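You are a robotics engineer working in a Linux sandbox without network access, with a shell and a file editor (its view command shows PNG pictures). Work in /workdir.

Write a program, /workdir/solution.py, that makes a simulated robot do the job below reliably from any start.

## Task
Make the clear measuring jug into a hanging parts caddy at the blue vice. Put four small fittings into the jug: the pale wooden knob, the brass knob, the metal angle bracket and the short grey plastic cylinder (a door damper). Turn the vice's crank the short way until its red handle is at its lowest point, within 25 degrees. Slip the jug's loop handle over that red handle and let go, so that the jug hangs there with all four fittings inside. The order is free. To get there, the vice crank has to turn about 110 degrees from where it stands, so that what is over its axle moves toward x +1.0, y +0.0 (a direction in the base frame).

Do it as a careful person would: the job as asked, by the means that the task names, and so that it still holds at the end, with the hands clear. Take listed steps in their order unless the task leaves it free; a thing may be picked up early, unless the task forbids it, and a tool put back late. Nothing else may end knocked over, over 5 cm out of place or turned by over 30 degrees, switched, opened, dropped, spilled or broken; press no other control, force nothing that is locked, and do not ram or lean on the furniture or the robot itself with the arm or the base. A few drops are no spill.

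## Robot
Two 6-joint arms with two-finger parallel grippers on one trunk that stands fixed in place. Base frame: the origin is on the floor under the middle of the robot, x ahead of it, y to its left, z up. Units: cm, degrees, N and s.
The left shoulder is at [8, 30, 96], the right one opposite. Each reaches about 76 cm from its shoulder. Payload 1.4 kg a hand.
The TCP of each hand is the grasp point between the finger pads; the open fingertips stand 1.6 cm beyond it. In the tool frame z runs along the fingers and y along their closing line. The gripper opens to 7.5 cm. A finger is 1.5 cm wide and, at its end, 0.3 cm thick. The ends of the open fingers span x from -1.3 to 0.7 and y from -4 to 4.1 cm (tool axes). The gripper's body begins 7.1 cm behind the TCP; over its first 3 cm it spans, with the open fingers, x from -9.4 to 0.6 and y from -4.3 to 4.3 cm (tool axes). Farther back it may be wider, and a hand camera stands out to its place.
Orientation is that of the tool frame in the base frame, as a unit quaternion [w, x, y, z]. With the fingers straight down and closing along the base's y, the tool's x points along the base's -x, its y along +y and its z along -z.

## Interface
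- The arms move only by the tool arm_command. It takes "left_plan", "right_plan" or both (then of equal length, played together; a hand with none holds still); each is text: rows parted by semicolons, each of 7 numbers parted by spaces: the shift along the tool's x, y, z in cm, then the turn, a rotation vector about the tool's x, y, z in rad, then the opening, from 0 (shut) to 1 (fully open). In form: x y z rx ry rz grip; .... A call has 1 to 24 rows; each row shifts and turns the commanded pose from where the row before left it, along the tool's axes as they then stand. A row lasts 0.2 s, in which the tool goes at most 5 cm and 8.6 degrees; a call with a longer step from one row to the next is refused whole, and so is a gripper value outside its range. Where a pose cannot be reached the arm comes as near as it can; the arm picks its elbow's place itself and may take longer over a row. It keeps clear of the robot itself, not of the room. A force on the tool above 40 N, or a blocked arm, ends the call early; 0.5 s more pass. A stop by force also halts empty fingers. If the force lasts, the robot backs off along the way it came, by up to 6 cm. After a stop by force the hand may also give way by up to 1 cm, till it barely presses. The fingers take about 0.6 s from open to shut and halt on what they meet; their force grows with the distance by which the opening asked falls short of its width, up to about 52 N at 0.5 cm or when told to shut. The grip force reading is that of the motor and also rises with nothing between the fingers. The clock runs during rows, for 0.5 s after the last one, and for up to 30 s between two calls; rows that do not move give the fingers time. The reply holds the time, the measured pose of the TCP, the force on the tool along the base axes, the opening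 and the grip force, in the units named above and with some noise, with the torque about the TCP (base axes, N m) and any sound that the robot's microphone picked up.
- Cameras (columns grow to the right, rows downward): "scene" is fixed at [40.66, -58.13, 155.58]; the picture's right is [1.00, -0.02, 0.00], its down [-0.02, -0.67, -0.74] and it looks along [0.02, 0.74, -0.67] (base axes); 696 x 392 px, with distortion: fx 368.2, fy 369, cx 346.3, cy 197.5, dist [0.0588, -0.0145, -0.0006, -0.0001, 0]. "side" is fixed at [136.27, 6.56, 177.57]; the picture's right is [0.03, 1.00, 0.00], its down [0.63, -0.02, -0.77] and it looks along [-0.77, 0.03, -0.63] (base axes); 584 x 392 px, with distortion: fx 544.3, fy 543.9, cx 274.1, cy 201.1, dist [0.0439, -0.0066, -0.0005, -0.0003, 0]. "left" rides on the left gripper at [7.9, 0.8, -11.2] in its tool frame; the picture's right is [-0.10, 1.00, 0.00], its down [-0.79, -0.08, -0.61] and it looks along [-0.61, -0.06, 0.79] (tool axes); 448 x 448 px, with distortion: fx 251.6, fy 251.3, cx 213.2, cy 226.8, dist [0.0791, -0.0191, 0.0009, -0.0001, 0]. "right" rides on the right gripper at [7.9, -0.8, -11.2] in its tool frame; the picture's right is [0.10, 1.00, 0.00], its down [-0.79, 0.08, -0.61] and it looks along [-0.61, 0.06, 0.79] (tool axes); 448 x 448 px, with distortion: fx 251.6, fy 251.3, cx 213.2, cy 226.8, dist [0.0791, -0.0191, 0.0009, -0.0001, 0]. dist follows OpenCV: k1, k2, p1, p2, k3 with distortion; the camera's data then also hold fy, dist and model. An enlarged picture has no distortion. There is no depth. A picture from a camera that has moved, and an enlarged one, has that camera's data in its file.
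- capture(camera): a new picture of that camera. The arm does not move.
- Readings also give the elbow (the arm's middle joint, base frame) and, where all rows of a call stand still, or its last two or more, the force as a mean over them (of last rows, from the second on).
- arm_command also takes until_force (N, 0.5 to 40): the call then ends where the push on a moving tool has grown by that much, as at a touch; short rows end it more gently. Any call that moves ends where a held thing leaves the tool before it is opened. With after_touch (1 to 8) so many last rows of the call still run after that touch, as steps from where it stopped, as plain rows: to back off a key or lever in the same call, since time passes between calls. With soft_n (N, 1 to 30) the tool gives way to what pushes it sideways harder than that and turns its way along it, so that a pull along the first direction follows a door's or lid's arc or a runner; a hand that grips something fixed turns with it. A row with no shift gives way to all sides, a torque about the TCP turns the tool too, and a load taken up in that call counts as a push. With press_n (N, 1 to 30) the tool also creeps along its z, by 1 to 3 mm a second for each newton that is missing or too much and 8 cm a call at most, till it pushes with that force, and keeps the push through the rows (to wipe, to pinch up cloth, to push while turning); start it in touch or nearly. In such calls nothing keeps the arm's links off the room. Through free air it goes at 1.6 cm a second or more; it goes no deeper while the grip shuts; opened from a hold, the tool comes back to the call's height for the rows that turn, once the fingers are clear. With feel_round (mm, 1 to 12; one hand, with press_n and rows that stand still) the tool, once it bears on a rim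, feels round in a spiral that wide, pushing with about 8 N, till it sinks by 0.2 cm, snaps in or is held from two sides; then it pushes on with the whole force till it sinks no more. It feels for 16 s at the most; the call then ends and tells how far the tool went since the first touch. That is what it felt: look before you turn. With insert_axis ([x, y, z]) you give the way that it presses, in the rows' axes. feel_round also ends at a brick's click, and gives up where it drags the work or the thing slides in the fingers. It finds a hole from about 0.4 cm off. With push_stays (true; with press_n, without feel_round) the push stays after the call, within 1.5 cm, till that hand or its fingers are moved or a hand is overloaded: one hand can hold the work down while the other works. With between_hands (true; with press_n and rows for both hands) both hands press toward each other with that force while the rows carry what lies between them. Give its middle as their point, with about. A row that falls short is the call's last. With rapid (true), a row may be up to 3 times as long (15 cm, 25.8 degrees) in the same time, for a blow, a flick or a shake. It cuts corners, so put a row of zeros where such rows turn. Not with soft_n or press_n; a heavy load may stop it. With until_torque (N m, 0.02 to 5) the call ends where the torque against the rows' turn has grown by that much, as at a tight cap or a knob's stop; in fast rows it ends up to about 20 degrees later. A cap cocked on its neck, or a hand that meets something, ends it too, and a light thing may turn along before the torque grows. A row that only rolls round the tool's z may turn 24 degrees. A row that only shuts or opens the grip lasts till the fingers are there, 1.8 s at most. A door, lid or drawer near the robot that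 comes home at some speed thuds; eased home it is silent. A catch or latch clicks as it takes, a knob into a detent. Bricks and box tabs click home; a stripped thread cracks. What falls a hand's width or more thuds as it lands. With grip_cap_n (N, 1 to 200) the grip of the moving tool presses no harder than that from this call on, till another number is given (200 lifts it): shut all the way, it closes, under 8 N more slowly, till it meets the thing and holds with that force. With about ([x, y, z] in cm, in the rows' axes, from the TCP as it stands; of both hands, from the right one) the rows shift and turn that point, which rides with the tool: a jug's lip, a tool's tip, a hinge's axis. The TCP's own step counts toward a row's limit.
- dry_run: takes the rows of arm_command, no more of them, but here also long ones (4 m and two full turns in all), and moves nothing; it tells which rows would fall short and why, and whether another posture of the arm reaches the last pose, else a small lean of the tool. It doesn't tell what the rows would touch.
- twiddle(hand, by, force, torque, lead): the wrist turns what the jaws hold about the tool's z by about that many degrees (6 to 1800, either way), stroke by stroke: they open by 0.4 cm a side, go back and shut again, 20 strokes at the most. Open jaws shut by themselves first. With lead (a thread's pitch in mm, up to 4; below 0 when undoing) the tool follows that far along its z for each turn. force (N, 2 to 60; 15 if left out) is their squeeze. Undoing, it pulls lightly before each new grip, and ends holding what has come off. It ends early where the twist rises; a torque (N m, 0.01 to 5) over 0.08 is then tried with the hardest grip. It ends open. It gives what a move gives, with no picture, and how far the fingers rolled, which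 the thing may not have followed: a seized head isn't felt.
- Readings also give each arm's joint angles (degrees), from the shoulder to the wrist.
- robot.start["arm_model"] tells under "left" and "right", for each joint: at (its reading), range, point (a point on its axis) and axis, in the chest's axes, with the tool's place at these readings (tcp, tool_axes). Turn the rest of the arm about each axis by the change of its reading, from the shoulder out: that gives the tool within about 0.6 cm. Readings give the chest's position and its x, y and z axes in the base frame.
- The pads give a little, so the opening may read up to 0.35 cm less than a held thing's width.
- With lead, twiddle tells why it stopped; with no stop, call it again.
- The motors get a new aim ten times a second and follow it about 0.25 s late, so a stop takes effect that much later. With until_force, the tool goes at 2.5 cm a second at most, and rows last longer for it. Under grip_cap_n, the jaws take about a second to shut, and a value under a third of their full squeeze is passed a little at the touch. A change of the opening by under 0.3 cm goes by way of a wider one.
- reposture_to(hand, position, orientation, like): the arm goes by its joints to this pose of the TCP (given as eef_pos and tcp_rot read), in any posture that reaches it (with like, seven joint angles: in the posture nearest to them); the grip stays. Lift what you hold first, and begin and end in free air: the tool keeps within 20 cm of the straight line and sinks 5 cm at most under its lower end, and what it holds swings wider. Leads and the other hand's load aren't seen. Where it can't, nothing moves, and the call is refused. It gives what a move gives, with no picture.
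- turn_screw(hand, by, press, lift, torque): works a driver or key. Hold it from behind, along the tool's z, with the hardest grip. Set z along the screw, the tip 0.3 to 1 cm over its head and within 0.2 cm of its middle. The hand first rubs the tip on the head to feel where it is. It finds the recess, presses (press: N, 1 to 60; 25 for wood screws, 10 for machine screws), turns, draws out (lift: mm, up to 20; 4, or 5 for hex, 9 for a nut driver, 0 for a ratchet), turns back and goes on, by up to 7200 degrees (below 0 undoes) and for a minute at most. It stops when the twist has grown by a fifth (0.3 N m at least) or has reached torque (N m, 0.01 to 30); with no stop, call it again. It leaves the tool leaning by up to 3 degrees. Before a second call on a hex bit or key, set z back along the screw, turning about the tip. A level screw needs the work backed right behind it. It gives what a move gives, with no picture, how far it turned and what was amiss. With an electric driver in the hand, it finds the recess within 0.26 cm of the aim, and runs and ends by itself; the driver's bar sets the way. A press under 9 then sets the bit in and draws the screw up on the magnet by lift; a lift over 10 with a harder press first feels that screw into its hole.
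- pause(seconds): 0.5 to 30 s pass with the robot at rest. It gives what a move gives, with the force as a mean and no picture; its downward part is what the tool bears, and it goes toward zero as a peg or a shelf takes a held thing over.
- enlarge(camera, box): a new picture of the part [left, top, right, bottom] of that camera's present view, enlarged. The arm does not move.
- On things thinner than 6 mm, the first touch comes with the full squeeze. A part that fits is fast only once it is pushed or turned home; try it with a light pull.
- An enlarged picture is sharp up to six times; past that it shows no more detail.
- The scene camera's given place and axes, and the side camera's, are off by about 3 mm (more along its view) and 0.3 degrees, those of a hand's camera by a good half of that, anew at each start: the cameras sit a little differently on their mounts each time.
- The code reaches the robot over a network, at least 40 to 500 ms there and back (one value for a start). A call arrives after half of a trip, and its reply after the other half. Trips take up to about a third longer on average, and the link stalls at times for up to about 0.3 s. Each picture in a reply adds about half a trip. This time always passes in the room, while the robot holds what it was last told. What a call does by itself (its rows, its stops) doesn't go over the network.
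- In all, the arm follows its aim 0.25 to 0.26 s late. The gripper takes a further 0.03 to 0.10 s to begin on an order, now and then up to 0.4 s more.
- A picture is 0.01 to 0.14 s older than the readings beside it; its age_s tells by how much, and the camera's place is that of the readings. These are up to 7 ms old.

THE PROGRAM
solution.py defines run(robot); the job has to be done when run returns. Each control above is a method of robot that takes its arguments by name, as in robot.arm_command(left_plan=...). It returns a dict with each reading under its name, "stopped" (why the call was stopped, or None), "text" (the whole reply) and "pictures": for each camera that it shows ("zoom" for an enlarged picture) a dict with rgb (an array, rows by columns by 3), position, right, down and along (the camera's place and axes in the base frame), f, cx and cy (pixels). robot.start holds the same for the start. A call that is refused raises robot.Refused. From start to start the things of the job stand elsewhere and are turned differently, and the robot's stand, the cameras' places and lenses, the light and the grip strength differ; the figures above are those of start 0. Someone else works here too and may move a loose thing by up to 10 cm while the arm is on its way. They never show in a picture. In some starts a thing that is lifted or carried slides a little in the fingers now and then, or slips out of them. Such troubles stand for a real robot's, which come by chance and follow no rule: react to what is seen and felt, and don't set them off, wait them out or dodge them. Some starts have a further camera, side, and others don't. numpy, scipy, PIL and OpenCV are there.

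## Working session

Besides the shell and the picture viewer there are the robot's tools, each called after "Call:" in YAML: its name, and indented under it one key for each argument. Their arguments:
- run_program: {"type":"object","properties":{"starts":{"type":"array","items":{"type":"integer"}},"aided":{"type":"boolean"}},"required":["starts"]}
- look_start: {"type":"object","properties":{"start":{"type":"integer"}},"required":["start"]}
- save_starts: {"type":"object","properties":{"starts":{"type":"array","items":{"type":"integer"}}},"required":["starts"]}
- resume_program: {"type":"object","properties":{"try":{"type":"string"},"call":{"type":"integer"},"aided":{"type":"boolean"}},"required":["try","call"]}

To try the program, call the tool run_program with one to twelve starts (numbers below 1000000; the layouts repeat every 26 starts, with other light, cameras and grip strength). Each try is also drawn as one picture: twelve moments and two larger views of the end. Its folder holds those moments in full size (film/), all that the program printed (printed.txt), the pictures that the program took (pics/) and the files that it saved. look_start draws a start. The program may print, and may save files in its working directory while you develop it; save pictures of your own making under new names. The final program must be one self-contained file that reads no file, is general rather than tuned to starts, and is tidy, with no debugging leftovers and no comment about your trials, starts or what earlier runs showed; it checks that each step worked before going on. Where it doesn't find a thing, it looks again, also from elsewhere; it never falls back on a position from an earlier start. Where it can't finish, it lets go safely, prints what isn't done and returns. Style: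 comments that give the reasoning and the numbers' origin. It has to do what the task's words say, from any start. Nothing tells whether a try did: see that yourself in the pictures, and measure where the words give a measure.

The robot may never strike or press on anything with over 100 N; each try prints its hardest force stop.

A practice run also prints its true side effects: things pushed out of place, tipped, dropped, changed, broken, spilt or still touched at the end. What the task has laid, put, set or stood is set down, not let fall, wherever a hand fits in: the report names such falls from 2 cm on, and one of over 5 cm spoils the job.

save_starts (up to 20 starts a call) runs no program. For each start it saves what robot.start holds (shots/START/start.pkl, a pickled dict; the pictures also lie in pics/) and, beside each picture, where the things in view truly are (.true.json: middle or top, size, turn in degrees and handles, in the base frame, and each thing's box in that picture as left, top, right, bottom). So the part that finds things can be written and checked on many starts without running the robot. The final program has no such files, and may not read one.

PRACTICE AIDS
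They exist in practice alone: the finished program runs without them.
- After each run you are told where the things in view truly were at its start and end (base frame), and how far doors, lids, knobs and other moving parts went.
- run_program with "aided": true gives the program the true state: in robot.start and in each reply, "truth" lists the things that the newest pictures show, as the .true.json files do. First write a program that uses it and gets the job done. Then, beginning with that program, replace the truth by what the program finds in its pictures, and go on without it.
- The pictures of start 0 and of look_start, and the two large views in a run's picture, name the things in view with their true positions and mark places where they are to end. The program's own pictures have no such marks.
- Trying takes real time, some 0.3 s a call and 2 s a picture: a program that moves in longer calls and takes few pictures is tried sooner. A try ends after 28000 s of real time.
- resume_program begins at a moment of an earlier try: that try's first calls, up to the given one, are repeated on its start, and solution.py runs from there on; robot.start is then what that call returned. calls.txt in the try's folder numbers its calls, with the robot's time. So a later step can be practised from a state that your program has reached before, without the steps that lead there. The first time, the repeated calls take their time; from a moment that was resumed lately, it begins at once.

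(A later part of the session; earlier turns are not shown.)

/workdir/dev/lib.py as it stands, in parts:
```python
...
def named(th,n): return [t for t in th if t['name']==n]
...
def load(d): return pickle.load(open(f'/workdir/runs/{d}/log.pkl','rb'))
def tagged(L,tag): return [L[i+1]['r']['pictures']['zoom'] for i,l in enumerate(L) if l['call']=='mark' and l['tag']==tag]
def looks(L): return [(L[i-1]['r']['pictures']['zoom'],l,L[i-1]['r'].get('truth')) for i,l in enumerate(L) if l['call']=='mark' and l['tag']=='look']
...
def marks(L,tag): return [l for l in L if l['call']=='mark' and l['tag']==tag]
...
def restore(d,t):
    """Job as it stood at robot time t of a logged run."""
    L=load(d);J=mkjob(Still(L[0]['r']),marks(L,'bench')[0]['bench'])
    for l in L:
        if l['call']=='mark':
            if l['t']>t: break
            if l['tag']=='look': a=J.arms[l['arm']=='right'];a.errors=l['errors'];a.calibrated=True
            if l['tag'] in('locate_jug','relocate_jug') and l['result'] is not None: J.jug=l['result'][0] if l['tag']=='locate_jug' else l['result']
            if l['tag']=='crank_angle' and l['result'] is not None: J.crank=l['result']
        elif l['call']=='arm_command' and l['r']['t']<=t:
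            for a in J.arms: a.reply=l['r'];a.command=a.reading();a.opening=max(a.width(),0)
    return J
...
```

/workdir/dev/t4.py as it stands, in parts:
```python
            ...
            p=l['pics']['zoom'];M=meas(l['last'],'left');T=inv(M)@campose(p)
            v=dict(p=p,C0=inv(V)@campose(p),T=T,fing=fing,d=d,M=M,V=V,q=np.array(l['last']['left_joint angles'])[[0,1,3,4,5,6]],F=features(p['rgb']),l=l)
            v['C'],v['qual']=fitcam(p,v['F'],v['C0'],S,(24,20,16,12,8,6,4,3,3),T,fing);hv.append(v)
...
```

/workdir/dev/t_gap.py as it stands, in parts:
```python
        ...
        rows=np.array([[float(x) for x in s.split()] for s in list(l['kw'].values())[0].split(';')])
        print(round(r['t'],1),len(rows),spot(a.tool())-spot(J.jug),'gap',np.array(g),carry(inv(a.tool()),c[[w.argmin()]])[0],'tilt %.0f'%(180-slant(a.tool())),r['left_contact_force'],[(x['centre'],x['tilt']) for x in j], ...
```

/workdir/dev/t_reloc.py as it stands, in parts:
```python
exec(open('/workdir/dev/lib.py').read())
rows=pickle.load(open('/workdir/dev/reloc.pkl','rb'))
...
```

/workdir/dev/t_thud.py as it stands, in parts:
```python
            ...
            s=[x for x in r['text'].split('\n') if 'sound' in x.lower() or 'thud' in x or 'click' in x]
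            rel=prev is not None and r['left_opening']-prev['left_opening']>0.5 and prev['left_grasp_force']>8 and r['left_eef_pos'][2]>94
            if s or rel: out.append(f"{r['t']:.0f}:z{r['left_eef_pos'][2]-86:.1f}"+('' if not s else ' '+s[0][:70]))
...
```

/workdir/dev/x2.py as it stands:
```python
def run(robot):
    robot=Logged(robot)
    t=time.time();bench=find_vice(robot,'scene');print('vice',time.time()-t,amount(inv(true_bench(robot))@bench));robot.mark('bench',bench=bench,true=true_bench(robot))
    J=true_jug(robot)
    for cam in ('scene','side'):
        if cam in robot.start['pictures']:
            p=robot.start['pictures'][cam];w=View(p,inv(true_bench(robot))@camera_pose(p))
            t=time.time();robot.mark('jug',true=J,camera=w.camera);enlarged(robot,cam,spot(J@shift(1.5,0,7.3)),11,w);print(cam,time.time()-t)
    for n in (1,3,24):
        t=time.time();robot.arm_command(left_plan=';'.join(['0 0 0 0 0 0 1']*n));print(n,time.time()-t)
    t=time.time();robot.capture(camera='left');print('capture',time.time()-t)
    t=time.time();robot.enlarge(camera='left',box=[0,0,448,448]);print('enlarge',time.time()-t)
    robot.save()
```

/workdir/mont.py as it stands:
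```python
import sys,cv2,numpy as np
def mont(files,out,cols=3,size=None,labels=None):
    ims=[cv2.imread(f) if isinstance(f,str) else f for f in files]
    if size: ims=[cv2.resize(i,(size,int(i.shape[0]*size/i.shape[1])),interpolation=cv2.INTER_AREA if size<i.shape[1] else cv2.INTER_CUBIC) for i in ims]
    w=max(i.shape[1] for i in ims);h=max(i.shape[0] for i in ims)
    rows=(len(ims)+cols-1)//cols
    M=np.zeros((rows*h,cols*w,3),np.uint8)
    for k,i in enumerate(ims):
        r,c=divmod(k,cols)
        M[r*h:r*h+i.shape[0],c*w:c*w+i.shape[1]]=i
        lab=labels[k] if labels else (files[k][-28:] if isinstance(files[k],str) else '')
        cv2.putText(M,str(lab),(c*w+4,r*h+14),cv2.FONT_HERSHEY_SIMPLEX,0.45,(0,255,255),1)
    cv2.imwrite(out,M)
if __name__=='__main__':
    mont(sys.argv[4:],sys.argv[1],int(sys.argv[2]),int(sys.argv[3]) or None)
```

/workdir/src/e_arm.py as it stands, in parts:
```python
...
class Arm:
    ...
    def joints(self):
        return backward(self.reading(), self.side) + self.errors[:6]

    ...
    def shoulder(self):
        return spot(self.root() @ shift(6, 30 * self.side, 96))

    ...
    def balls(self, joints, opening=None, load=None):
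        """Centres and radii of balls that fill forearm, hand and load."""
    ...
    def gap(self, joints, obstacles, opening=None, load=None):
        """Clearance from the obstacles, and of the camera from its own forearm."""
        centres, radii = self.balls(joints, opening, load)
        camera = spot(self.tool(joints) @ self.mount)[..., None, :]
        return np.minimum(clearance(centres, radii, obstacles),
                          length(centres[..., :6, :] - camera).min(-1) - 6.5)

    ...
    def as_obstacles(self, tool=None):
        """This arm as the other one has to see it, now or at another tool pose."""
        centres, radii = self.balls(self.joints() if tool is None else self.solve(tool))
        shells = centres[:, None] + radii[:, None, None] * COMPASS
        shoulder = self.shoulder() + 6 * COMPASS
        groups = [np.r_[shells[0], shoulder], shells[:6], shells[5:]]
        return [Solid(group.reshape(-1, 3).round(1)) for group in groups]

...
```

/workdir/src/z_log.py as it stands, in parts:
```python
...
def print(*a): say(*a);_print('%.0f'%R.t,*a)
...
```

Call:
run_program:
  starts: [59,60,61,62,63,64,65,66,67,69,70,71]
  aided: true

```text
start 59: the program ran to its end; ended at 389 s after 199 calls; force stops 0; side effects: none; picture: runs/017_start59/film.png
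truly, at the start (base frame, cm): door knob middle [44.9, 1.0, 87.3], turned 90.0 degrees; measuring jug middle [52.4, 31.7, 93.2], turned -123.0 degrees; angle bracket middle [43.6, 6.7, 88.0], turned -133.0 degrees; door damper middle [45.3, 11.7, 86.7], turned -180.0 degrees; door knob middle [45.6, 17.8, 87.3], turned 7.0 degrees; vice crank middle [57.4, -10.1, 91.7], turned to 70.0 degrees (shut -900.0, open 1350.0); vice jaw middle [56.0, -1.1, 95.4], slid to 0.16 (shut -2.0, open 3.0)
truly, at the end (base frame, cm): door knob middle [56.5, -12.3, 70.1], turned -119.0 degrees; measuring jug middle [55.6, -11.8, 77.4], turned -9.0 degrees; angle bracket middle [57.4, -14.0, 72.3], turned 55.0 degrees; door damper middle [58.5, -13.8, 72.6], turned -76.0 degrees; door knob middle [57.6, -10.3, 70.8], turned -131.0 degrees; vice crank middle [56.1, -10.1, 89.7], turned to 177.0 degrees (shut -900.0, open 1350.0)
truly, parts that move: vice crank turns from -900 (shut) to 1350 (open) degrees: 70 at the start, 70 to 177.3 on the way, 177 at the end; vice jaw slides from -20 (shut) to 30 (open) mm: 1.6 at the start, 1.6 to 3.9 on the way, 3.9 at the end; handle drawer slides from 0 (shut) to 400 (open) mm: 0 at the start, 0 to 0 on the way, 0 at the end; borer switch slides from 0 (shut) to 14 (open) mm: 0 at the start, 0 to 0 on the way, 0 at the end
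389 Done.

start 60: the program ran to its end; ended at 434 s after 201 calls; force stops 0; side effects: none; picture: runs/017_start60/film.png
truly, at the start (base frame, cm): door knob middle [48.1, -14.3, 87.3], turned -165.0 degrees; measuring jug middle [56.0, 25.9, 93.2], turned -71.0 degrees; angle bracket middle [48.0, -3.5, 88.0], turned -74.0 degrees; door damper middle [48.9, 1.0, 86.7], turned -180.0 degrees; door knob middle [48.5, 5.8, 87.3], turned 90.0 degrees; vice crank middle [62.4, -25.1, 91.7], turned to 70.0 degrees (shut -900.0, open 1350.0); vice jaw middle [61.0, -16.1, 95.4], slid to 0.16 (shut -2.0, open 3.0)
truly, at the end (base frame, cm): door knob middle [61.1, -26.1, 70.4], turned -46.0 degrees; measuring jug middle [60.0, -26.7, 77.4], turned 0.0 degrees; angle bracket middle [62.8, -28.9, 72.3], turned -70.0 degrees; door damper middle [63.2, -24.6, 72.0], turned -39.0 degrees; door knob middle [61.9, -29.0, 70.8], turned 33.0 degrees; vice crank middle [61.0, -25.1, 89.7], turned to 179.5 degrees (shut -900.0, open 1350.0); vice jaw middle [61.0, -15.9, 95.4], slid to 0.4 (shut -2.0, open 3.0)
truly, parts that move: vice crank turns from -900 (shut) to 1350 (open) degrees: 70 at the start, 70 to 179.8 on the way, 179.5 at the end; vice jaw slides from -20 (shut) to 30 (open) mm: 1.6 at the start, 1.6 to 4 on the way, 4 at the end; handle drawer slides from 0 (shut) to 400 (open) mm: 0 at the start, 0 to 0 on the way, 0 at the end; borer switch slides from 0 (shut) to 14 (open) mm: 0 at the start, 0 to 0 on the way, 0 at the end
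78 Trouble: the fingers do not hold the first knob
434 Done.

start 61: the program ran to its end; ended at 381 s after 195 calls; force stops 0; side effects: none; picture: runs/017_start61/film.png
truly, at the start (base frame, cm): door knob middle [41.9, 1.9, 87.3], turned 139.0 degrees; measuring jug middle [49.7, 39.9, 93.2], turned -59.0 degrees; angle bracket middle [45.7, 11.2, 88.0], turned 160.0 degrees; door damper middle [43.9, 15.7, 86.7], turned -180.0 degrees; door knob middle [48.9, 21.8, 87.3], turned 66.0 degrees; vice crank middle [57.4, -10.1, 91.7], turned to 70.0 degrees (shut -900.0, open 1350.0); vice jaw middle [56.0, -1.1, 95.4], slid to 0.16 (shut -2.0, open 3.0); bar handle middle [65.3, 17.0, 69.5], turned 33.0 degrees
truly, at the end (base frame, cm): door knob middle [58.1, -14.9, 72.2], turned 176.0 degrees; measuring jug middle [56.0, -11.7, 77.4], turned -9.0 degrees; angle bracket middle [57.4, -13.0, 71.6], turned -130.0 degrees; door damper middle [59.0, -9.6, 71.3], turned 41.0 degrees; door knob middle [57.0, -13.4, 70.7], turned 17.0 degrees; vice crank middle [56.2, -10.1, 89.7], turned to 173.9 degrees (shut -900.0, open 1350.0)
truly, parts that move: vice crank turns from -900 (shut) to 1350 (open) degrees: 70 at the start, 70 to 174.1 on the way, 173.9 at the end; vice jaw slides from -20 (shut) to 30 (open) mm: 1.6 at the start, 1.6 to 3.9 on the way, 3.9 at the end; handle drawer slides from 0 (shut) to 400 (open) mm: 0 at the start, 0 to 0 on the way, 0 at the end; borer switch slides from 0 (shut) to 14 (open) mm: 0 at the start, 0 to 0 on the way, 0 at the end; edging drawer slides from 0 (shut) to 400 (open) mm: 0 at the start, 0 to 0 on the way, 0 at the end
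78 Trouble: the fingers do not hold the first knob
381 Done.

start 62: the program ran to its end; ended at 408 s after 205 calls; force stops 0; side effects: none; picture: runs/017_start62/film.png
truly, at the start (base frame, cm): door knob middle [46.8, 11.9, 87.3], turned 74.0 degrees; measuring jug middle [58.6, 39.7, 93.2], turned -73.0 degrees; angle bracket middle [50.3, 17.8, 88.0], turned 40.0 degrees; door damper middle [48.9, 22.5, 86.7], turned -180.0 degrees; door knob middle [58.2, 25.9, 87.3], turned -57.0 degrees; vice crank middle [62.4, -5.1, 91.7], turned to 70.0 degrees (shut -900.0, open 1350.0); vice jaw middle [61.0, 3.9, 95.4], slid to 0.16 (shut -2.0, open 3.0)
truly, at the end (base frame, cm): door knob middle [64.8, -5.2, 73.7], turned 152.0 degrees; measuring jug middle [60.5, -7.3, 77.4], turned 3.0 degrees; angle bracket middle [63.1, -9.6, 72.4], turned -95.0 degrees; door damper middle [62.2, -6.9, 70.2], turned -97.0 degrees; door knob middle [62.0, -5.6, 72.1], turned 74.0 degrees; vice crank middle [61.1, -5.1, 89.7], turned to 174.3 degrees (shut -900.0, open 1350.0)
truly, parts that move: vice crank turns from -900 (shut) to 1350 (open) degrees: 70 at the start, 70 to 175.5 on the way, 174.3 at the end; vice jaw slides from -20 (shut) to 30 (open) mm: 1.6 at the start, 1.6 to 3.9 on the way, 3.9 at the end; handle drawer slides from 0 (shut) to 400 (open) mm: 0 at the start, 0 to 0 on the way, 0 at the end; borer switch slides from 0 (shut) to 14 (open) mm: 0 at the start, 0 to 0 on the way, 0 at the end; edging drawer slides from 0 (shut) to 400 (open) mm: 0 at the start, 0 to 0 on the way, 0 at the end
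408 Done.

start 63: the program ran to its end; ended at 429 s after 205 calls; force stops 0; side effects: none; picture: runs/017_start63/film.png
truly, at the start (base frame, cm): door knob middle [51.1, -4.5, 87.3], turned 167.0 degrees; measuring jug middle [59.5, 28.2, 93.2], turned 162.0 degrees; angle bracket middle [49.0, 5.5, 88.0], turned 90.0 degrees; door damper middle [54.8, 15.7, 86.7], turned -174.0 degrees; door knob middle [48.1, 10.5, 87.3], turned -178.0 degrees; vice crank middle [62.4, -15.1, 91.7], turned to 70.0 degrees (shut -900.0, open 1350.0); vice jaw middle [61.0, -6.1, 95.4], slid to 0.16 (shut -2.0, open 3.0); bar handle middle [70.3, 12.0, 69.5], turned 33.0 degrees
truly, at the end (base frame, cm): door knob middle [60.2, -16.0, 71.6], turned 106.0 degrees; measuring jug middle [61.3, -16.8, 77.4], turned 1.0 degrees; angle bracket middle [63.2, -17.6, 71.3], turned 30.0 degrees; door damper middle [64.8, -17.0, 71.8], turned 54.0 degrees; door knob middle [62.7, -16.2, 70.9], turned 20.0 degrees; vice crank middle [61.2, -15.1, 89.7], turned to 173.6 degrees (shut -900.0, open 1350.0)
truly, parts that move: vice crank turns from -900 (shut) to 1350 (open) degrees: 70 at the start, 70 to 173.6 on the way, 173.6 at the end; vice jaw slides from -20 (shut) to 30 (open) mm: 1.6 at the start, 1.6 to 3.9 on the way, 3.9 at the end; handle drawer slides from 0 (shut) to 400 (open) mm: 0 at the start, 0 to 0 on the way, 0 at the end; borer switch slides from 0 (shut) to 14 (open) mm: 0 at the start, 0 to 0 on the way, 0 at the end; edging drawer slides from 0 (shut) to 400 (open) mm: 0 at the start, 0 to 0 on the way, 0 at the end
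429 Done.

start 64: the program ran to its end; ended at 448 s after 200 calls; force stops 0; side effects: none; picture: runs/017_start64/film.png
truly, at the start (base frame, cm): door knob middle [50.2, 7.5, 87.3], turned -64.0 degrees; measuring jug middle [60.8, 34.7, 93.2], turned -64.0 degrees; angle bracket middle [48.2, 16.2, 88.0], turned -48.0 degrees; door damper middle [48.9, 21.3, 86.7], turned -180.0 degrees; door knob middle [47.7, 26.9, 87.3], turned -42.0 degrees; vice crank middle [62.4, -5.1, 91.7], turned to 70.0 degrees (shut -900.0, open 1350.0); vice jaw middle [61.0, 3.9, 95.4], slid to 0.16 (shut -2.0, open 3.0)
truly, at the end (base frame, cm): door knob middle [62.4, -7.1, 70.6], turned -34.0 degrees; measuring jug middle [61.0, -6.9, 77.5], turned 0.0 degrees; angle bracket middle [62.8, -4.6, 73.1], turned 47.0 degrees; door damper middle [63.8, -8.0, 72.4], turned -83.0 degrees; door knob middle [65.0, -7.4, 73.6], turned 98.0 degrees; vice crank middle [61.3, -5.1, 89.7], turned to 170.1 degrees (shut -900.0, open 1350.0)
truly, parts that move: vice crank turns from -900 (shut) to 1350 (open) degrees: 70 at the start, 70 to 170.7 on the way, 170.1 at the end; vice jaw slides from -20 (shut) to 30 (open) mm: 1.6 at the start, 1.6 to 3.8 on the way, 3.8 at the end; handle drawer slides from 0 (shut) to 400 (open) mm: 0 at the start, 0 to 0 on the way, 0 at the end; borer switch slides from 0 (shut) to 14 (open) mm: 0 at the start, 0 to 0 on the way, 0 at the end
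448 Done.

start 65: the program ran to its end; ended at 381 s after 196 calls; force stops 0; side effects: none; picture: runs/017_start65/film.png
truly, at the start (base frame, cm): door knob middle [36.2, 45.9, 87.3], turned 17.0 degrees; measuring jug middle [36.9, 80.2, 93.2], turned 107.0 degrees; angle bracket middle [34.8, 57.1, 88.0], turned 169.0 degrees; door damper middle [43.3, 65.9, 86.7], turned -166.0 degrees; door knob middle [33.5, 66.5, 87.3], turned 90.0 degrees; vice crank middle [47.4, 34.9, 91.7], turned to 70.0 degrees (shut -900.0, open 1350.0); vice jaw middle [46.0, 43.9, 95.4], slid to 0.16 (shut -2.0, open 3.0)
truly, at the end (base frame, cm): door knob middle [48.7, 31.7, 72.2], turned -97.0 degrees; measuring jug middle [45.4, 33.1, 77.4], turned 9.0 degrees; angle bracket middle [48.6, 31.7, 72.4], turned 76.0 degrees; door damper middle [45.1, 32.4, 72.0], turned 111.0 degrees; door knob middle [46.9, 33.5, 70.3], turned -148.0 degrees; vice crank middle [46.0, 34.9, 89.7], turned to 179.4 degrees (shut -900.0, open 1350.0); vice jaw middle [46.0, 44.1, 95.4], slid to 0.4 (shut -2.0, open 3.0)
truly, parts that move: vice crank turns from -900 (shut) to 1350 (open) degrees: 70 at the start, 70 to 180.5 on the way, 179.4 at the end; vice jaw slides from -20 (shut) to 30 (open) mm: 1.6 at the start, 1.6 to 4 on the way, 4 at the end; handle drawer slides from 0 (shut) to 400 (open) mm: 0 at the start, 0 to 0 on the way, 0 at the end; borer switch slides from 0 (shut) to 14 (open) mm: 0 at the start, 0 to 0 on the way, 0 at the end; edging drawer slides from 0 (shut) to 400 (open) mm: 0 at the start, 0 to 0 on the way, 0 at the end
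381 Done.

start 66: the program ran to its end; ended at 348 s after 189 calls; force stops 0; side effects: none; picture: runs/017_start66/film.png
truly, at the start (base frame, cm): door knob middle [50.6, 8.1, 87.3], turned 1.0 degrees; measuring jug middle [61.1, 38.2, 93.2], turned -4.0 degrees; angle bracket middle [49.5, 14.0, 88.0], turned -97.0 degrees; door damper middle [48.9, 19.7, 86.7], turned -180.0 degrees; door knob middle [48.5, 23.6, 87.3], turned -172.0 degrees; vice crank middle [62.4, -5.1, 91.7], turned to 70.0 degrees (shut -900.0, open 1350.0); vice jaw middle [61.0, 3.9, 95.4], slid to 0.16 (shut -2.0, open 3.0); bar handle middle [70.3, 22.0, 69.5], turned 33.0 degrees
truly, at the end (base frame, cm): door knob middle [61.7, -7.7, 71.0], turned -112.0 degrees; measuring jug middle [60.6, -6.7, 77.4], turned 0.0 degrees; angle bracket middle [62.2, -4.7, 72.0], turned 78.0 degrees; door damper middle [63.2, -5.3, 71.6], turned 170.0 degrees; door knob middle [62.8, -9.0, 71.4], turned -102.0 degrees; vice crank middle [61.1, -5.1, 89.7], turned to 175.1 degrees (shut -900.0, open 1350.0)
truly, parts that move: vice crank turns from -900 (shut) to 1350 (open) degrees: 70 at the start, 70 to 175.2 on the way, 175.1 at the end; vice jaw slides from -20 (shut) to 30 (open) mm: 1.6 at the start, 1.6 to 3.9 on the way, 3.9 at the end; handle drawer slides from 0 (shut) to 400 (open) mm: 0 at the start, 0 to 0 on the way, 0 at the end; borer switch slides from 0 (shut) to 14 (open) mm: 0 at the start, 0 to 0 on the way, 0 at the end
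348 Done.

start 67: the program ran to its end; ended at 586 s after 319 calls; force stops 0; side effects: none; picture: runs/017_start67/film.png
truly, at the start (base frame, cm): door knob middle [48.5, 0.1, 87.3], turned 14.0 degrees; measuring jug middle [55.1, 35.9, 93.2], turned 59.0 degrees; angle bracket middle [47.9, 8.1, 88.0], turned 131.0 degrees; door damper middle [55.6, 15.1, 86.7], turned 3.0 degrees; door knob middle [53.3, 19.8, 87.3], turned 130.0 degrees; vice crank middle [62.4, -15.1, 91.7], turned to 70.0 degrees (shut -900.0, open 1350.0); vice jaw middle [61.0, -6.1, 95.4], slid to 0.16 (shut -2.0, open 3.0)
truly, at the end (base frame, cm): door knob middle [65.5, -16.4, 73.7], turned -156.0 degrees; measuring jug middle [61.3, -17.3, 77.4], turned 2.0 degrees; angle bracket middle [63.1, -17.6, 71.2], turned 100.0 degrees; door damper middle [64.3, -14.5, 71.7], turned 34.0 degrees; door knob middle [62.4, -17.8, 70.6], turned 153.0 degrees; vice crank middle [61.2, -15.1, 89.7], turned to 171.2 degrees (shut -900.0, open 1350.0)
truly, parts that move: vice crank turns from -900 (shut) to 1350 (open) degrees: 70 at the start, 70 to 177.4 on the way, 171.2 at the end; vice jaw slides from -20 (shut) to 30 (open) mm: 1.6 at the start, 1.6 to 3.9 on the way, 3.8 at the end; handle drawer slides from 0 (shut) to 400 (open) mm: 0 at the start, 0 to 0 on the way, 0 at the end; borer switch slides from 0 (shut) to 14 (open) mm: 0 at the start, 0 to 0 on the way, 0 at the end
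430 Trouble: the jug's handle does not go onto the peg
586 Done.

start 69: the program ran to its end; ended at 392 s after 193 calls; force stops 0; side effects: none; picture: runs/017_start69/film.png
truly, at the start (base frame, cm): door knob middle [50.2, 8.6, 87.3], turned 112.0 degrees; measuring jug middle [66.7, 36.9, 93.2], turned -3.0 degrees; angle bracket middle [49.0, 14.0, 88.0], turned 90.0 degrees; door damper middle [48.9, 19.2, 86.7], turned -180.0 degrees; door knob middle [48.5, 24.0, 87.3], turned 90.0 degrees; vice crank middle [62.4, -5.1, 91.7], turned to 70.0 degrees (shut -900.0, open 1350.0); vice jaw middle [61.0, 3.9, 95.4], slid to 0.16 (shut -2.0, open 3.0); bar handle middle [70.3, 22.0, 69.5], turned 33.0 degrees
truly, at the end (base frame, cm): door knob middle [64.2, -9.9, 73.5], turned -115.0 degrees; measuring jug middle [60.3, -7.1, 77.4], turned -1.0 degrees; angle bracket middle [64.2, -6.8, 74.6], turned -15.0 degrees; door damper middle [63.3, -6.8, 71.7], turned -97.0 degrees; door knob middle [61.3, -7.1, 70.0], turned -25.0 degrees; vice crank middle [61.1, -5.1, 89.7], turned to 178.1 degrees (shut -900.0, open 1350.0)
truly, parts that move: vice crank turns from -900 (shut) to 1350 (open) degrees: 70 at the start, 70 to 178.1 on the way, 178.1 at the end; vice jaw slides from -20 (shut) to 30 (open) mm: 1.6 at the start, 1.6 to 4 on the way, 4 at the end; handle drawer slides from 0 (shut) to 400 (open) mm: 0 at the start, 0 to 0 on the way, 0 at the end; borer switch slides from 0 (shut) to 14 (open) mm: 0 at the start, 0 to 0 on the way, 0 at the end
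392 Done.

start 70: the program ran to its end; ended at 455 s after 205 calls; force stops 0; side effects: none; picture: runs/017_start70/film.png
truly, at the start (base frame, cm): door knob middle [46.5, 0.9, 87.3], turned 84.0 degrees; measuring jug middle [47.6, 42.4, 93.2], turned 157.0 degrees; angle bracket middle [50.5, 22.4, 88.0], turned -72.0 degrees; door damper middle [42.3, 16.2, 86.7], turned -159.0 degrees; door knob middle [43.5, 21.0, 87.3], turned 90.0 degrees; vice crank middle [57.4, -10.1, 91.7], turned to 70.0 degrees (shut -900.0, open 1350.0); vice jaw middle [56.0, -1.1, 95.4], slid to 0.16 (shut -2.0, open 3.0)
truly, at the end (base frame, cm): door knob middle [57.3, -13.0, 70.7], turned 131.0 degrees; measuring jug middle [56.3, -12.4, 77.4], turned -1.0 degrees; angle bracket middle [56.6, -13.7, 71.4], turned -107.0 degrees; door damper middle [60.1, -12.4, 72.4], turned 80.0 degrees; door knob middle [58.4, -10.7, 71.2], turned -103.0 degrees; vice crank middle [56.2, -10.1, 89.7], turned to 172.3 degrees (shut -900.0, open 1350.0)
truly, parts that move: vice crank turns from -900 (shut) to 1350 (open) degrees: 70 at the start, 70 to 172.3 on the way, 172.3 at the end; vice jaw slides from -20 (shut) to 30 (open) mm: 1.6 at the start, 1.6 to 3.8 on the way, 3.8 at the end; handle drawer slides from 0 (shut) to 400 (open) mm: 0 at the start, 0 to 0 on the way, 0 at the end; borer switch slides from 0 (shut) to 14 (open) mm: 0 at the start, 0 to 0 on the way, 0 at the end
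129 Trouble: the damper is not where it was
454 Done.

start 71: the program ran to its end; ended at 350 s after 194 calls; force stops 0; side effects: none; picture: runs/017_start71/film.png
truly, at the start (base frame, cm): door knob middle [51.0, 6.2, 87.3], turned -52.0 degrees; measuring jug middle [65.1, 28.6, 93.2], turned -9.0 degrees; angle bracket middle [49.0, 14.5, 88.0], turned 90.0 degrees; door damper middle [48.9, 19.7, 86.7], turned -180.0 degrees; door knob middle [48.5, 24.5, 87.3], turned 90.0 degrees; vice crank middle [62.4, -5.1, 91.7], turned to 70.0 degrees (shut -900.0, open 1350.0); vice jaw middle [61.0, 3.9, 95.4], slid to 0.16 (shut -2.0, open 3.0)
truly, at the end (base frame, cm): door knob middle [63.5, -9.9, 71.2], turned -80.0 degrees; measuring jug middle [61.4, -7.1, 77.4], turned 0.0 degrees; angle bracket middle [61.5, -7.8, 72.0], turned -72.0 degrees; door damper middle [64.2, -4.9, 71.2], turned -130.0 degrees; door knob middle [64.5, -7.2, 72.5], turned 176.0 degrees; vice crank middle [61.3, -5.1, 89.7], turned to 170.1 degrees (shut -900.0, open 1350.0)
truly, parts that move: vice crank turns from -900 (shut) to 1350 (open) degrees: 70 at the start, 70 to 170.3 on the way, 170.1 at the end; vice jaw slides from -20 (shut) to 30 (open) mm: 1.6 at the start, 1.6 to 3.8 on the way, 3.8 at the end; handle drawer slides from 0 (shut) to 400 (open) mm: 0 at the start, 0 to 0 on the way, 0 at the end; borer switch slides from 0 (shut) to 14 (open) mm: 0 at the start, 0 to 0 on the way, 0 at the end
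190 Trouble: the second knob is not where it was
350 Done.
```

```bash
cd /workdir && awk '$1>265' runs/017_start67/trace.txt | grep -v '^... crank' | grep -v nudge | cut -c1-170 | head -70; echo; awk '$1>265' runs/017_start67/trace.txt | grep nudge | head -30 | cut -c1-60 | paste - - -
```

```text
267 brought 0.45 mass 0.27 [-0.46  0.09 -0.41  0.21  0.58 -0.03]
280  look r q 0.82 True moved 0.16 0.24 eye [-16.   8.  28.]
280 track_jug 3 0.74 [ 0.1 -0.7 -0.2  2.3 -0.6 -4.6] err [ 0.1 -0.5  0.1  5.  -0.4  0.9]
285 brought 0.45 mass 0.29 [-0.79  0.33 -0.6   0.38  1.06 -0.51]
286  look r q 0.85 True moved 0.06 0.08 eye [-16.   8.  28.]
286 track_jug 3 0.73 [ 0.   0.3 -0.2  0.3 -0.   0.1] err [ 0.  -0.3  0.1  1.4 -0.2  0.6]
304 slip_on False tilt 35.00 0.45
309  look r q 0.86 True moved 0.14 0.24 eye [-16.   8.  28.]
309 track_jug 3 0.74 [-0.2 -0.  -0.4 -0.   0.2 -0.5] err [ 0.1 -0.3  0.1  2.  -0.2  0.5]
314 brought 0.45 mass 0.48 [ 3.04 -1.86  1.74 -1.79 -1.73  1.09]
315  look r q 0.82 True moved 0.02 0.02 eye [-16.   8.  28.]
315 track_jug 3 0.70 [ 0.1 -0.3 -0.1  0.1 -0.   0.1] err [ 0.  -0.1  0.  -2.9 -0.2 -0.1]
319 brought 0.45 mass 0.35 [ 0.22 -1.06 -0.79 -0.18 -0.3  -0.11]
320  look r q 0.84 True moved 0.01 0.01 eye [-16.   8.  28.]
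320 track_jug 3 0.73 [-0.  -0.   0.6 -0.2 -0.3 -0. ] err [ 0.  -0.2  0.1  0.5 -0.4  1.1]
339 slip_on False tilt 35.00 0.45
343  look r q 0.83 True moved 0.07 0.10 eye [-16.   8.  28.]
343 track_jug 3 0.72 [ 0.4  0.  -0.3 -0.1 -0.1  0.4] err [ 0.1 -0.2  0.1  0.4 -0.3  0.7]
366 slip_on False tilt 35.00 0.45
370  look r q 0.83 True moved 0.02 0.01 eye [-16.   8.  28.]
370 track_jug 3 0.73 [-0.1  0.   0.   0.1  0.  -0. ] err [ 0.1 -0.2  0.1  0.2 -0.3  0.6]
397 slip_on False tilt 35.00 0.45
401  look r q 0.83 True moved 0.09 0.16 eye [-16.   8.  28.]
401 track_jug 3 0.72 [-0.2  0.2 -0.2  0.1  0.1 -0.1] err [ 0.1 -0.3  0.1  1.9 -0.7  0.4]
426 slip_on False tilt 35.00 0.45
430 Trouble: the jug's handle does not go onto the peg
456 brought 0.45 mass 0.28 [ 0.51  0.28 -0.55  0.82  0.38  1.42]
468 set down [-6.74 46.87  0.  ]
473  look l q 0.76 True moved 0.07 0.19 eye [-29.  46.  47.]
473 locate_jug 0.81 True (array([-6.5, 46.7]), 60) err [-0.1 -0.   0.   0.   0.   0.1]
473 plan left 68 60 None
482  look l q -1 False moved 0.03 0.11 eye [-16.  38.  18.]
482 relocate_jug 0.78 [0.31 0.23] err [ 0.1  0.2  0.   0.   0.  -0.1]
499 took left 0.67 mass 0.22
517 brought 0.64 mass 0.50 [ 0.88  0.85 -2.06  1.67  0.61  0.63]
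522  look r q 0.78 True moved 0.12 0.20 eye [-18. -14.  27.]
522 track_jug 3 0.63 [ 0.1  0.8 -0.7  0.9 -0.3  4.2] err [-0.1 -0.2  0.1  0.7 -0.2  0.8]
528 brought 0.64 mass 0.44 [ 1.37  0.22 -0.95  0.58  0.25  0.74]
528  look r q 0.79 True moved 0.07 0.13 eye [-18. -14.  27.]
528 track_jug 3 0.59 [-0.1  0.  -0.1  0.1  0.2  0. ] err [-0.1 -0.2  0.2  0.8 -0.9  1. ]
552  look r q 0.82 True moved 0.09 0.15 eye [-18. -14.  27.]
552 track_jug 3 0.55 [ 0.1  0.   0.3 -0.6  0.6  0.2] err [-0.  -0.3  0.1 -1.   0.2  0.2]
552 slip_on True tilt 25.00 0.64
561 lowered True 0.03
571  look r q 0.72 True moved 0.07 0.02 eye [-18. -14.  27.]
571 track_jug 3 0.60 [ 0.2 -0.3 -0.1  2.9 -1.1  2.1] err [-0.1 -0.3  0.1  0.9 -0.3  0.5]
586 Done.
real s 1462

291   nudge [-0.07  0.26 -0.9 ]	293   nudge [-0.07 -0.11 -0.14]	294   nudge [-0.41 -0.25 -0.25]
296   nudge [0.12 0.19 0.11]	297   nudge [-0.07  0.02 -0.34]	298   nudge [-0.02 -0.02  0.07]
300   nudge [-0.12 -0.01 -0.01]	301   nudge [-0.03  0.13 -0.17]	303   nudge [-0.08 -0.97 -0.18]
304   nudge [-0.08 -0.97 -0.17]	304   nudge [-0.07 -2.3  -0.16]	325   nudge [-0.45  0.24  0.39]
326   nudge [ 0.1  -0.12  0.02]	328   nudge [-0.33  0.49 -1.89]	330   nudge [ 0.15  0.06 -0.05]
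331   nudge [-0.18 -0.05  0.29]	332   nudge [ 0.12 -0.08  0.42]	334   nudge [-0.16  0.01 -1.38]
335   nudge [ 0.01  0.3  -0.49]	337   nudge [-0.2   0.02 -0.61]	338   nudge [-0.19  0.03 -0.59]
339   nudge [-0.19 -1.31 -0.59]	348   nudge [-1.83  2.6  -2.57]	351   nudge [ 0.19 -0.32 -0.37]
353   nudge [-0.38  0.43 -2.2 ]	355   nudge [ 0.19 -0.17  0.35]	357   nudge [-0.27 -0.01  0.49]
358   nudge [ 0.01 -0.05  0.14]	360   nudge [-0.29  0.4  -2.05]	362   nudge [-0.01  0.06 -0.2 ]
```

```bash
cd /workdir && grep -E "plan|took" runs/017_start67/trace.txt | tail -5; cat > /tmp/a.py <<'E'
exec(open('/workdir/dev/lib.py').read())
d='017_start67';L=load(d);B=marks(L,'bench')[0]['bench']
for l in L:
    if l['call']=='arm_command' and 284<l['r']['t']<356 and 'left_plan' in l['kw']:
        r=l['r'];th=r.get('truth') or [];j=named(th,'measuring jug');c=named(th,'vice crank')
        J=None
        print(round(r['t'],1),l['kw']['left_plan'].count(';')+1,np.array(r['left_eef_pos']),np.array(r['left_joint angles']).round(),np.array(r['left_contact_force']).round(),j and j[0]['centre'],c and c[0]['now'],r['text'].split('t:')[0][:150].replace('\n',' '))
print(r['text'])
E
python3 /tmp/a.py | cut -c1-250
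```

```text
191 took left 1.47 mass 0.00
223 plan left -130 50 None
248 took left 0.45 mass 0.28
473 plan left 68 60 None
499 took left 0.67 mass 0.22
284.9 5 [ 51.22 -27.26  79.94] [ 57.  84.   0.  42. -22. 108. -20.] [ 0. -1. -1.] [58.4, -24.0, 78.3] 177.4 
291.3 5 [ 51.09 -27.55  80.  ] [ 57.  84.   0.  42. -23. 108. -20.] [-4.  7. -0.] [58.2, -24.2, 78.5] 177.4 
292.7 4 [ 51.1  -27.92  80.76] [ 57.  84.   0.  41. -22. 108. -20.] [-3.  5. -3.] [58.2, -24.7, 79.1] 177.4 
294.2 5 [ 50.74 -26.71  80.65] [ 57.  79.   0.  50. -27. 107. -20.] [ 4. -8. -6.] [57.6, -23.8, 79.0] 177.4 
295.6 4 [ 51.26 -26.27  81.01] [ 56.  79.   0.  51. -27. 107. -20.] [-0. -2. -6.] [58.1, -23.3, 79.4] 177.4 
297.1 5 [ 51.06 -25.1   80.56] [ 56.  76.   0.  58. -31. 106. -20.] [ 4. -8. -6.] [57.9, -22.1, 79.0] 177.4 
298.3 3 [ 51.11 -25.14  80.97] [ 56.  76.   0.  58. -31. 106. -20.] [ 4. -8. -6.] [57.9, -22.2, 79.4] 177.4 
299.8 5 [ 50.99 -23.78  80.89] [ 55.  73.   0.  64. -34. 106. -20.] [ 4. -8. -6.] [57.8, -20.8, 79.3] 177.4 
301.4 5 [ 51.06 -22.3   80.73] [ 54.  71.   0.  70. -38. 105. -21.] [ 4. -7. -6.] [57.9, -19.3, 79.3] 177.4 
302.6 5 [ 51.   -22.06  80.73] [ 54.  70.   0.  71. -38. 105. -21.] [ 2. -6. -5.] [57.9, -19.1, 79.3] 177.4 
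303.5 4 [ 51.   -22.06  80.74] [ 54.  70.   0.  71. -38. 105. -21.] [ 2. -5. -6.] [57.9, -19.1, 79.3] 177.4 
304.5 7 [ 51.01 -22.05  80.75] [ 54.  70.   0.  71. -38. 105. -21.] [ 3. -5. -5.] [57.9, -19.1, 79.3] 177.4 
308.2 21 [ 51.56 -28.92  79.55] [ 57.  94.   0.  21. -12. 108. -21.] [ 4. -4. -4.] [58.8, -25.7, 77.9] 176.6 
314.4 5 [ 52.42 -29.69  83.5 ] [ 58.  95.   0.  18. -18. 109. -24.] [-2.  2.  0.] [59.8, -26.6, 82.1] 176.6 
319.2 3 [ 51.66 -28.68  80.79] [ 57.  89.   0.  30. -18. 108. -20.] [ 4. -7. -7.] [58.5, -25.6, 79.1] 176.6 
324.8 5 [ 51.09 -27.38  81.31] [ 57.  81.   0.  45. -23. 108. -20.] [ 5. -9. -6.] [57.9, -24.4, 79.6] 176.6 
326.2 4 [ 51.65 -27.75  80.94] [ 57.  85.   0.  39. -21. 108. -20.] [-7.  8.  1.] [58.5, -24.7, 79.4] 176.6 
327.7 5 [ 51.18 -25.77  79.04] [ 56.  81.   0.  51. -27. 108. -20.] [ 5. -7. -8.] [58.0, -22.6, 77.4] 176.6 
329.6 6 [ 51.67 -26.22  80.87] [ 56.  80.   0.  49. -26. 107. -20.] [-3.  4. -4.] [58.5, -23.2, 79.3] 176.6 
331.1 5 [ 51.33 -24.98  81.21] [ 56.  76.   0.  57. -30. 107. -20.] [ 4. -7. -6.] [58.1, -22.0, 79.6] 176.6 
332.3 3 [ 51.64 -25.03  81.34] [ 55.  76.   0.  57. -32. 107. -20.] [-7. 10.  2.] [58.5, -22.0, 79.9] 176.5 
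333.8 5 [ 51.32 -23.57  79.55] [ 55.  75.   0.  63. -35. 106. -21.] [ 4. -7. -6.] [58.2, -20.6, 78.1] 177.0 
335.4 5 [ 51.49 -23.28  80.44] [ 54.  73.   0.  64. -34. 106. -21.] [ 4. -7. -6.] [58.3, -20.2, 78.9] 177.0 
337.0 5 [ 51.26 -22.21  80.32] [ 54.  71.   0.  68. -35. 105. -20.] [ 3. -4. -5.] [58.1, -19.1, 78.8] 177.0 
338.3 4 [ 51.27 -22.2   80.34] [ 54.  71.   0.  68. -35. 105. -20.] [ 3. -5. -6.] [58.1, -19.1, 78.8] 177.0 
339.3 5 [ 51.27 -22.2   80.34] [ 54.  71.   0.  68. -35. 105. -20.] [ 3. -5. -5.] [58.1, -19.1, 78.8] 177.0 
342.4 17 [ 52.12 -28.75  80.89] [ 57.  94.   0.  18.  -8. 108. -19.] [-2.  5.  1.] [59.4, -25.7, 79.2] 176.4 
348.5 6 [ 49.15 -24.85  78.38] [ 57.  76.   0.  61. -31. 108. -19.] [ 4. -6. -6.] [56.3, -21.5, 76.6] 176.4 
351.4 11 [ 51.24 -27.84  80.55] [ 57.  85.   0.  39. -21. 108. -20.] [-10.  16.   4.] [58.3, -24.6, 79.1] 176.4 
352.9 4 [ 50.64 -27.06  78.73] [ 57.  84.   0.  44. -23. 108. -20.] [ 10. -15. -10.] [57.7, -23.7, 77.0] 176.4 
354.9 7 [ 51.24 -27.7   81.26] [ 57.  83.   0.  42. -23. 108. -20.] [ 1. -1. -5.] [58.2, -24.6, 79.6] 176.4 
t: 354.9
left_eef_pos: [51.24, -27.7, 81.26]
left_tcp_rot: [0.627, 0.404, 0.661, -0.08]
left_contact_force: [1.2, -1.1, -4.7]
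left_moment: [-0.11, 0.17, 0.0]
left_opening: 0.45
left_grasp_force: 51.1
left_joint angles: [57.0, 82.7, 0.0, 42.5, -23.0, 107.9, -20.3]
left_elbow: [21.31, 6.38, 99.3]
right_eef_pos: [49.77, -3.34, 101.52]
right_tcp_rot: [-0.026, 0.772, -0.433, 0.465]
right_contact_force: [-0.8, -1.6, 0.0]
right_moment: [0.05, 0.04, -0.01]
right_opening: 0.0
right_grasp_force: 39.3
right_joint angles: [49.4, 41.0, 0.0, 65.2, 53.8, 143.0, -82.0]
right_elbow: [18.6, -15.3, 115.9]
left joints allow a turn about the tool's z of: [90.0, -50.0]
chest position: [0.0, 0.01, 96.0]
chest axes: [[1.0, 0.0, -0.0001], [0.0, 1.0, 0.0], [0.0001, 0.0, 1.0]]
```

View /workdir/runs/017_start67/film.png

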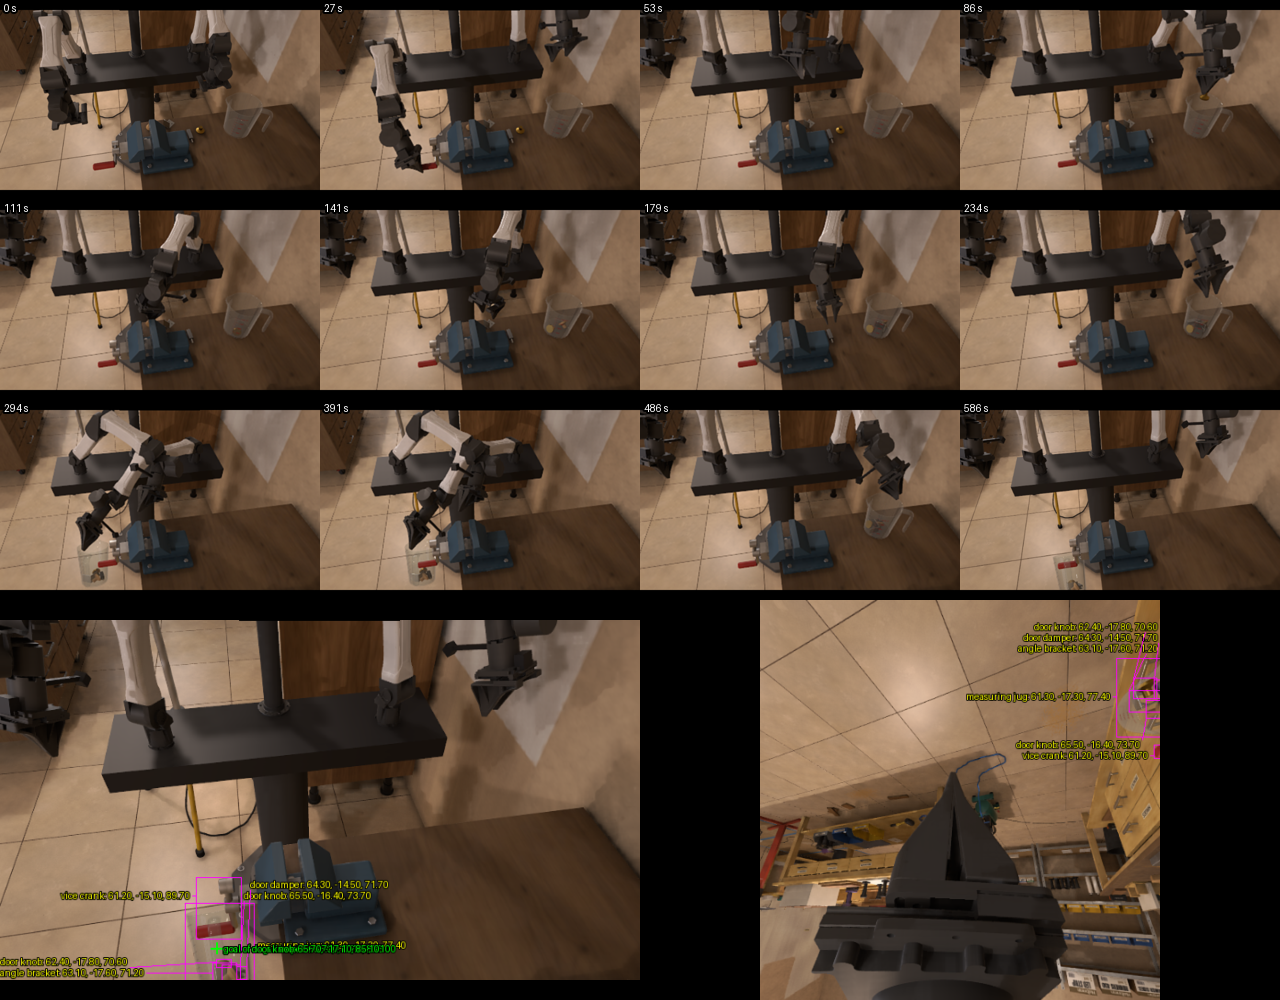

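```bash
cd /workdir && cat > /tmp/a.py <<'E'
exec(open('/workdir/dev/lib.py').read())
d='017_start67';L=load(d)
for l in L:
    if l['call']=='arm_command' and 301<l['r']['t']<309:
        print({k:v for k,v in l['r'].items() if k not in('pictures','truth','text') and not k.startswith(('right_','chest','left_'))});print(repr(l['r']['text'][:60]),repr(l['r']['text'][-200:]))
for t in (292.8,300,302.7,338.4):
    J=restore(d,t);a,b=J.arms;ca,ra=a.balls(a.joints());cb,rb=b.balls(b.joints())
    ua=np.linspace(a.shoulder(),ca[0],6);ub=np.linspace(b.shoulder(),cb[0],6)
    ca,ra,cb,rb=np.r_[ca,ua],np.r_[ra,[4.5]*6],np.r_[cb,ub],np.r_[rb,[4.5]*6]
    D=cdist(ca,cb)-ra[:,None]-rb;i,j=np.unravel_index(D.argmin(),D.shape)
    print(t,'gap',D.min().round(1),i,len(ca),ca[i].round(),j,len(cb),cb[j].round(),rb[j],'model',b.gap(b.joints(),a.as_obstacles()).round(1),'torso',a.gap(a.joints(),J.fixed[-2:]))
E
python3 /tmp/a.py | cut -c1-400
```

```text
{'stopped': None, 't': 301.4, "left joints allow a turn about the tool's z of": [90.0, 0.0]}
't: 301.4\nleft_eef_pos: [51.06, -22.3, 80.73]\nleft_tcp_rot: [' "-82.0]\nright_elbow: [18.59, -15.41, 116.0]\nleft joints allow a turn about the tool's z of: [90.0, 0.0]\nchest position: [0.0, 0.01, 96.0]\nchest axes: [[1.0, 0.0, 0.0], [0.0, 1.0, 0.0], [0.0, 0.0, 1.0]]"
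{'stopped': None, 't': 302.6, 'left hand out of reach, approached as far as the arm can': 'row 3 (row 3: the arm would meet the other arm; short by 0.4 cm and 0.0 degrees)', "left joints allow a turn about the tool's z of": [90.0, 0.0]}
't: 302.6\nleft_eef_pos: [51.0, -22.06, 80.73]\nleft_tcp_rot: [' "right_elbow: [18.59, -15.41, 116.0]\nleft joints allow a turn about the tool's z of: [90.0, 0.0]\nchest position: [0.0, 0.01, 96.0]\nchest axes: [[1.0, 0.0, -0.0001], [0.0, 1.0, 0.0], [0.0001, 0.0, 1.0]]"
{'stopped': None, 't': 303.5, 'left hand out of reach, approached as far as the arm can': 'row 2 (row 2: the arm would meet the other arm; short by 0.3 cm and 0.0 degrees)', "left joints allow a turn about the tool's z of": [90.0, 0.0]}
't: 303.5\nleft_eef_pos: [51.0, -22.06, 80.74]\nleft_tcp_rot: [' "-82.0]\nright_elbow: [18.59, -15.41, 116.0]\nleft joints allow a turn about the tool's z of: [90.0, 0.0]\nchest position: [0.0, 0.01, 96.0]\nchest axes: [[1.0, 0.0, 0.0], [0.0, 1.0, 0.0], [0.0, 0.0, 1.0]]"
{'stopped': None, 't': 304.5, 'left hand out of reach, approached as far as the arm can': 'row 2 (row 2: the arm would meet the other arm; short by 0.3 cm and 0.0 degrees)', "left joints allow a turn about the tool's z of": [90.0, 0.0]}
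't: 304.5\nleft_eef_pos: [51.01, -22.05, 80.75]\nleft_tcp_rot: ' "-82.0]\nright_elbow: [18.59, -15.41, 116.0]\nleft joints allow a turn about the tool's z of: [90.0, 0.0]\nchest position: [0.0, 0.01, 96.0]\nchest axes: [[1.0, 0.0, 0.0], [0.0, 1.0, 0.0], [0.0, 0.0, 1.0]]"
{'stopped': None, 't': 308.2, 'left hand out of reach, approached as far as the arm can': 'row 16 (row 16: the arm is stretched; short by 0.8 cm and 0.0 degrees)', "left joints allow a turn about the tool's z of": [0.0, -10.0]}
't: 308.2\nleft_eef_pos: [51.56, -28.92, 79.55]\nleft_tcp_rot: ' "82.0]\nright_elbow: [18.59, -15.41, 116.0]\nleft joints allow a turn about the tool's z of: [0.0, -10.0]\nchest position: [0.0, 0.01, 96.0]\nchest axes: [[1.0, 0.0, 0.0], [0.0, 1.0, 0.0], [0.0, 0.0, 1.0]]"
292.8 gap 9.9 1 148 [-38.  14.  11.] 9 148 [-24.  17.  22.] 4.0 model 5.0 torso 5.0
300 gap 7.5 1 148 [-38.  16.  15.] 9 148 [-24.  17.  22.] 4.0 model 5.0 torso 5.0
302.7 gap 6.9 2 148 [-36.  14.  13.] 9 148 [-24.  17.  22.] 4.0 model 5.0 torso 5.0
338.4 gap 6.9 2 148 [-36.  13.  12.] 9 148 [-24.  18.  22.] 4.0 model 5.0 torso 5.0
```

```bash
cd /workdir && cat > /tmp/a.py <<'E'
exec(open('/workdir/dev/lib.py').read())
out=[];N=[]
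for d in sorted(os.listdir('runs')):
    if d[:3]<'012': continue
    L=load(d)
    for l in L:
        if l['call']=='arm_command':
            r=l['r'];ks=[k for k in r if k not in('pictures','truth','text','stopped','t') and not k.startswith(('right_','chest','left_')) and 'joints allow' not in k]
            note={k:r[k] for k in ks if k!='heard'}
            if note: print(d,r['t'],note)
            out.append((d,r['t'],[(r[s+'_eef_pos'],r[s+'_tcp_rot'],r[s+'_opening']) for s in('left','right')],str(note)))
pickle.dump(out,open('dev/postures.pkl','wb'))
E
python3 /tmp/a.py | sed 's/ hand out of reach, approached as far as the arm can//' | cut -c1-220 | awk '{c[$1]++; if (c[$1]<=5) print}'
```

```text
012_start16 70.5 {'stopped in row 1 (left hand)': 'the held thing left the tool; the commanded pose is now the measured one'}
013_start15 77.8 {'stopped in row 1 (left hand)': 'the held thing left the tool; the commanded pose is now the measured one'}
013_start21 88.5 {'stopped in row 1 (left hand)': 'the held thing left the tool; the commanded pose is now the measured one'}
014_start28 300.3 {'stopped in row 8 (left hand)': 'the held thing left the tool; the commanded pose is now the measured one'}
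014_start35 80.7 {'stopped in row 11 (left hand)': 'the held thing left the tool; the commanded pose is now the measured one'}
016_start57 298.8 {'stopped in row 10 (left hand)': 'the held thing left the tool; the commanded pose is now the measured one'}
017_start67 302.6 {'left': 'row 3 (row 3: the arm would meet the other arm; short by 0.4 cm and 0.0 degrees)'}
017_start67 303.5 {'left': 'row 2 (row 2: the arm would meet the other arm; short by 0.3 cm and 0.0 degrees)'}
017_start67 304.5 {'left': 'row 2 (row 2: the arm would meet the other arm; short by 0.3 cm and 0.0 degrees)'}
017_start67 308.2 {'left': 'row 16 (row 16: the arm is stretched; short by 0.8 cm and 0.0 degrees)'}
017_start67 339.3 {'left': 'row 2 (row 2: the arm would meet the other arm; short by 0.4 cm and 0.0 degrees)'}
```

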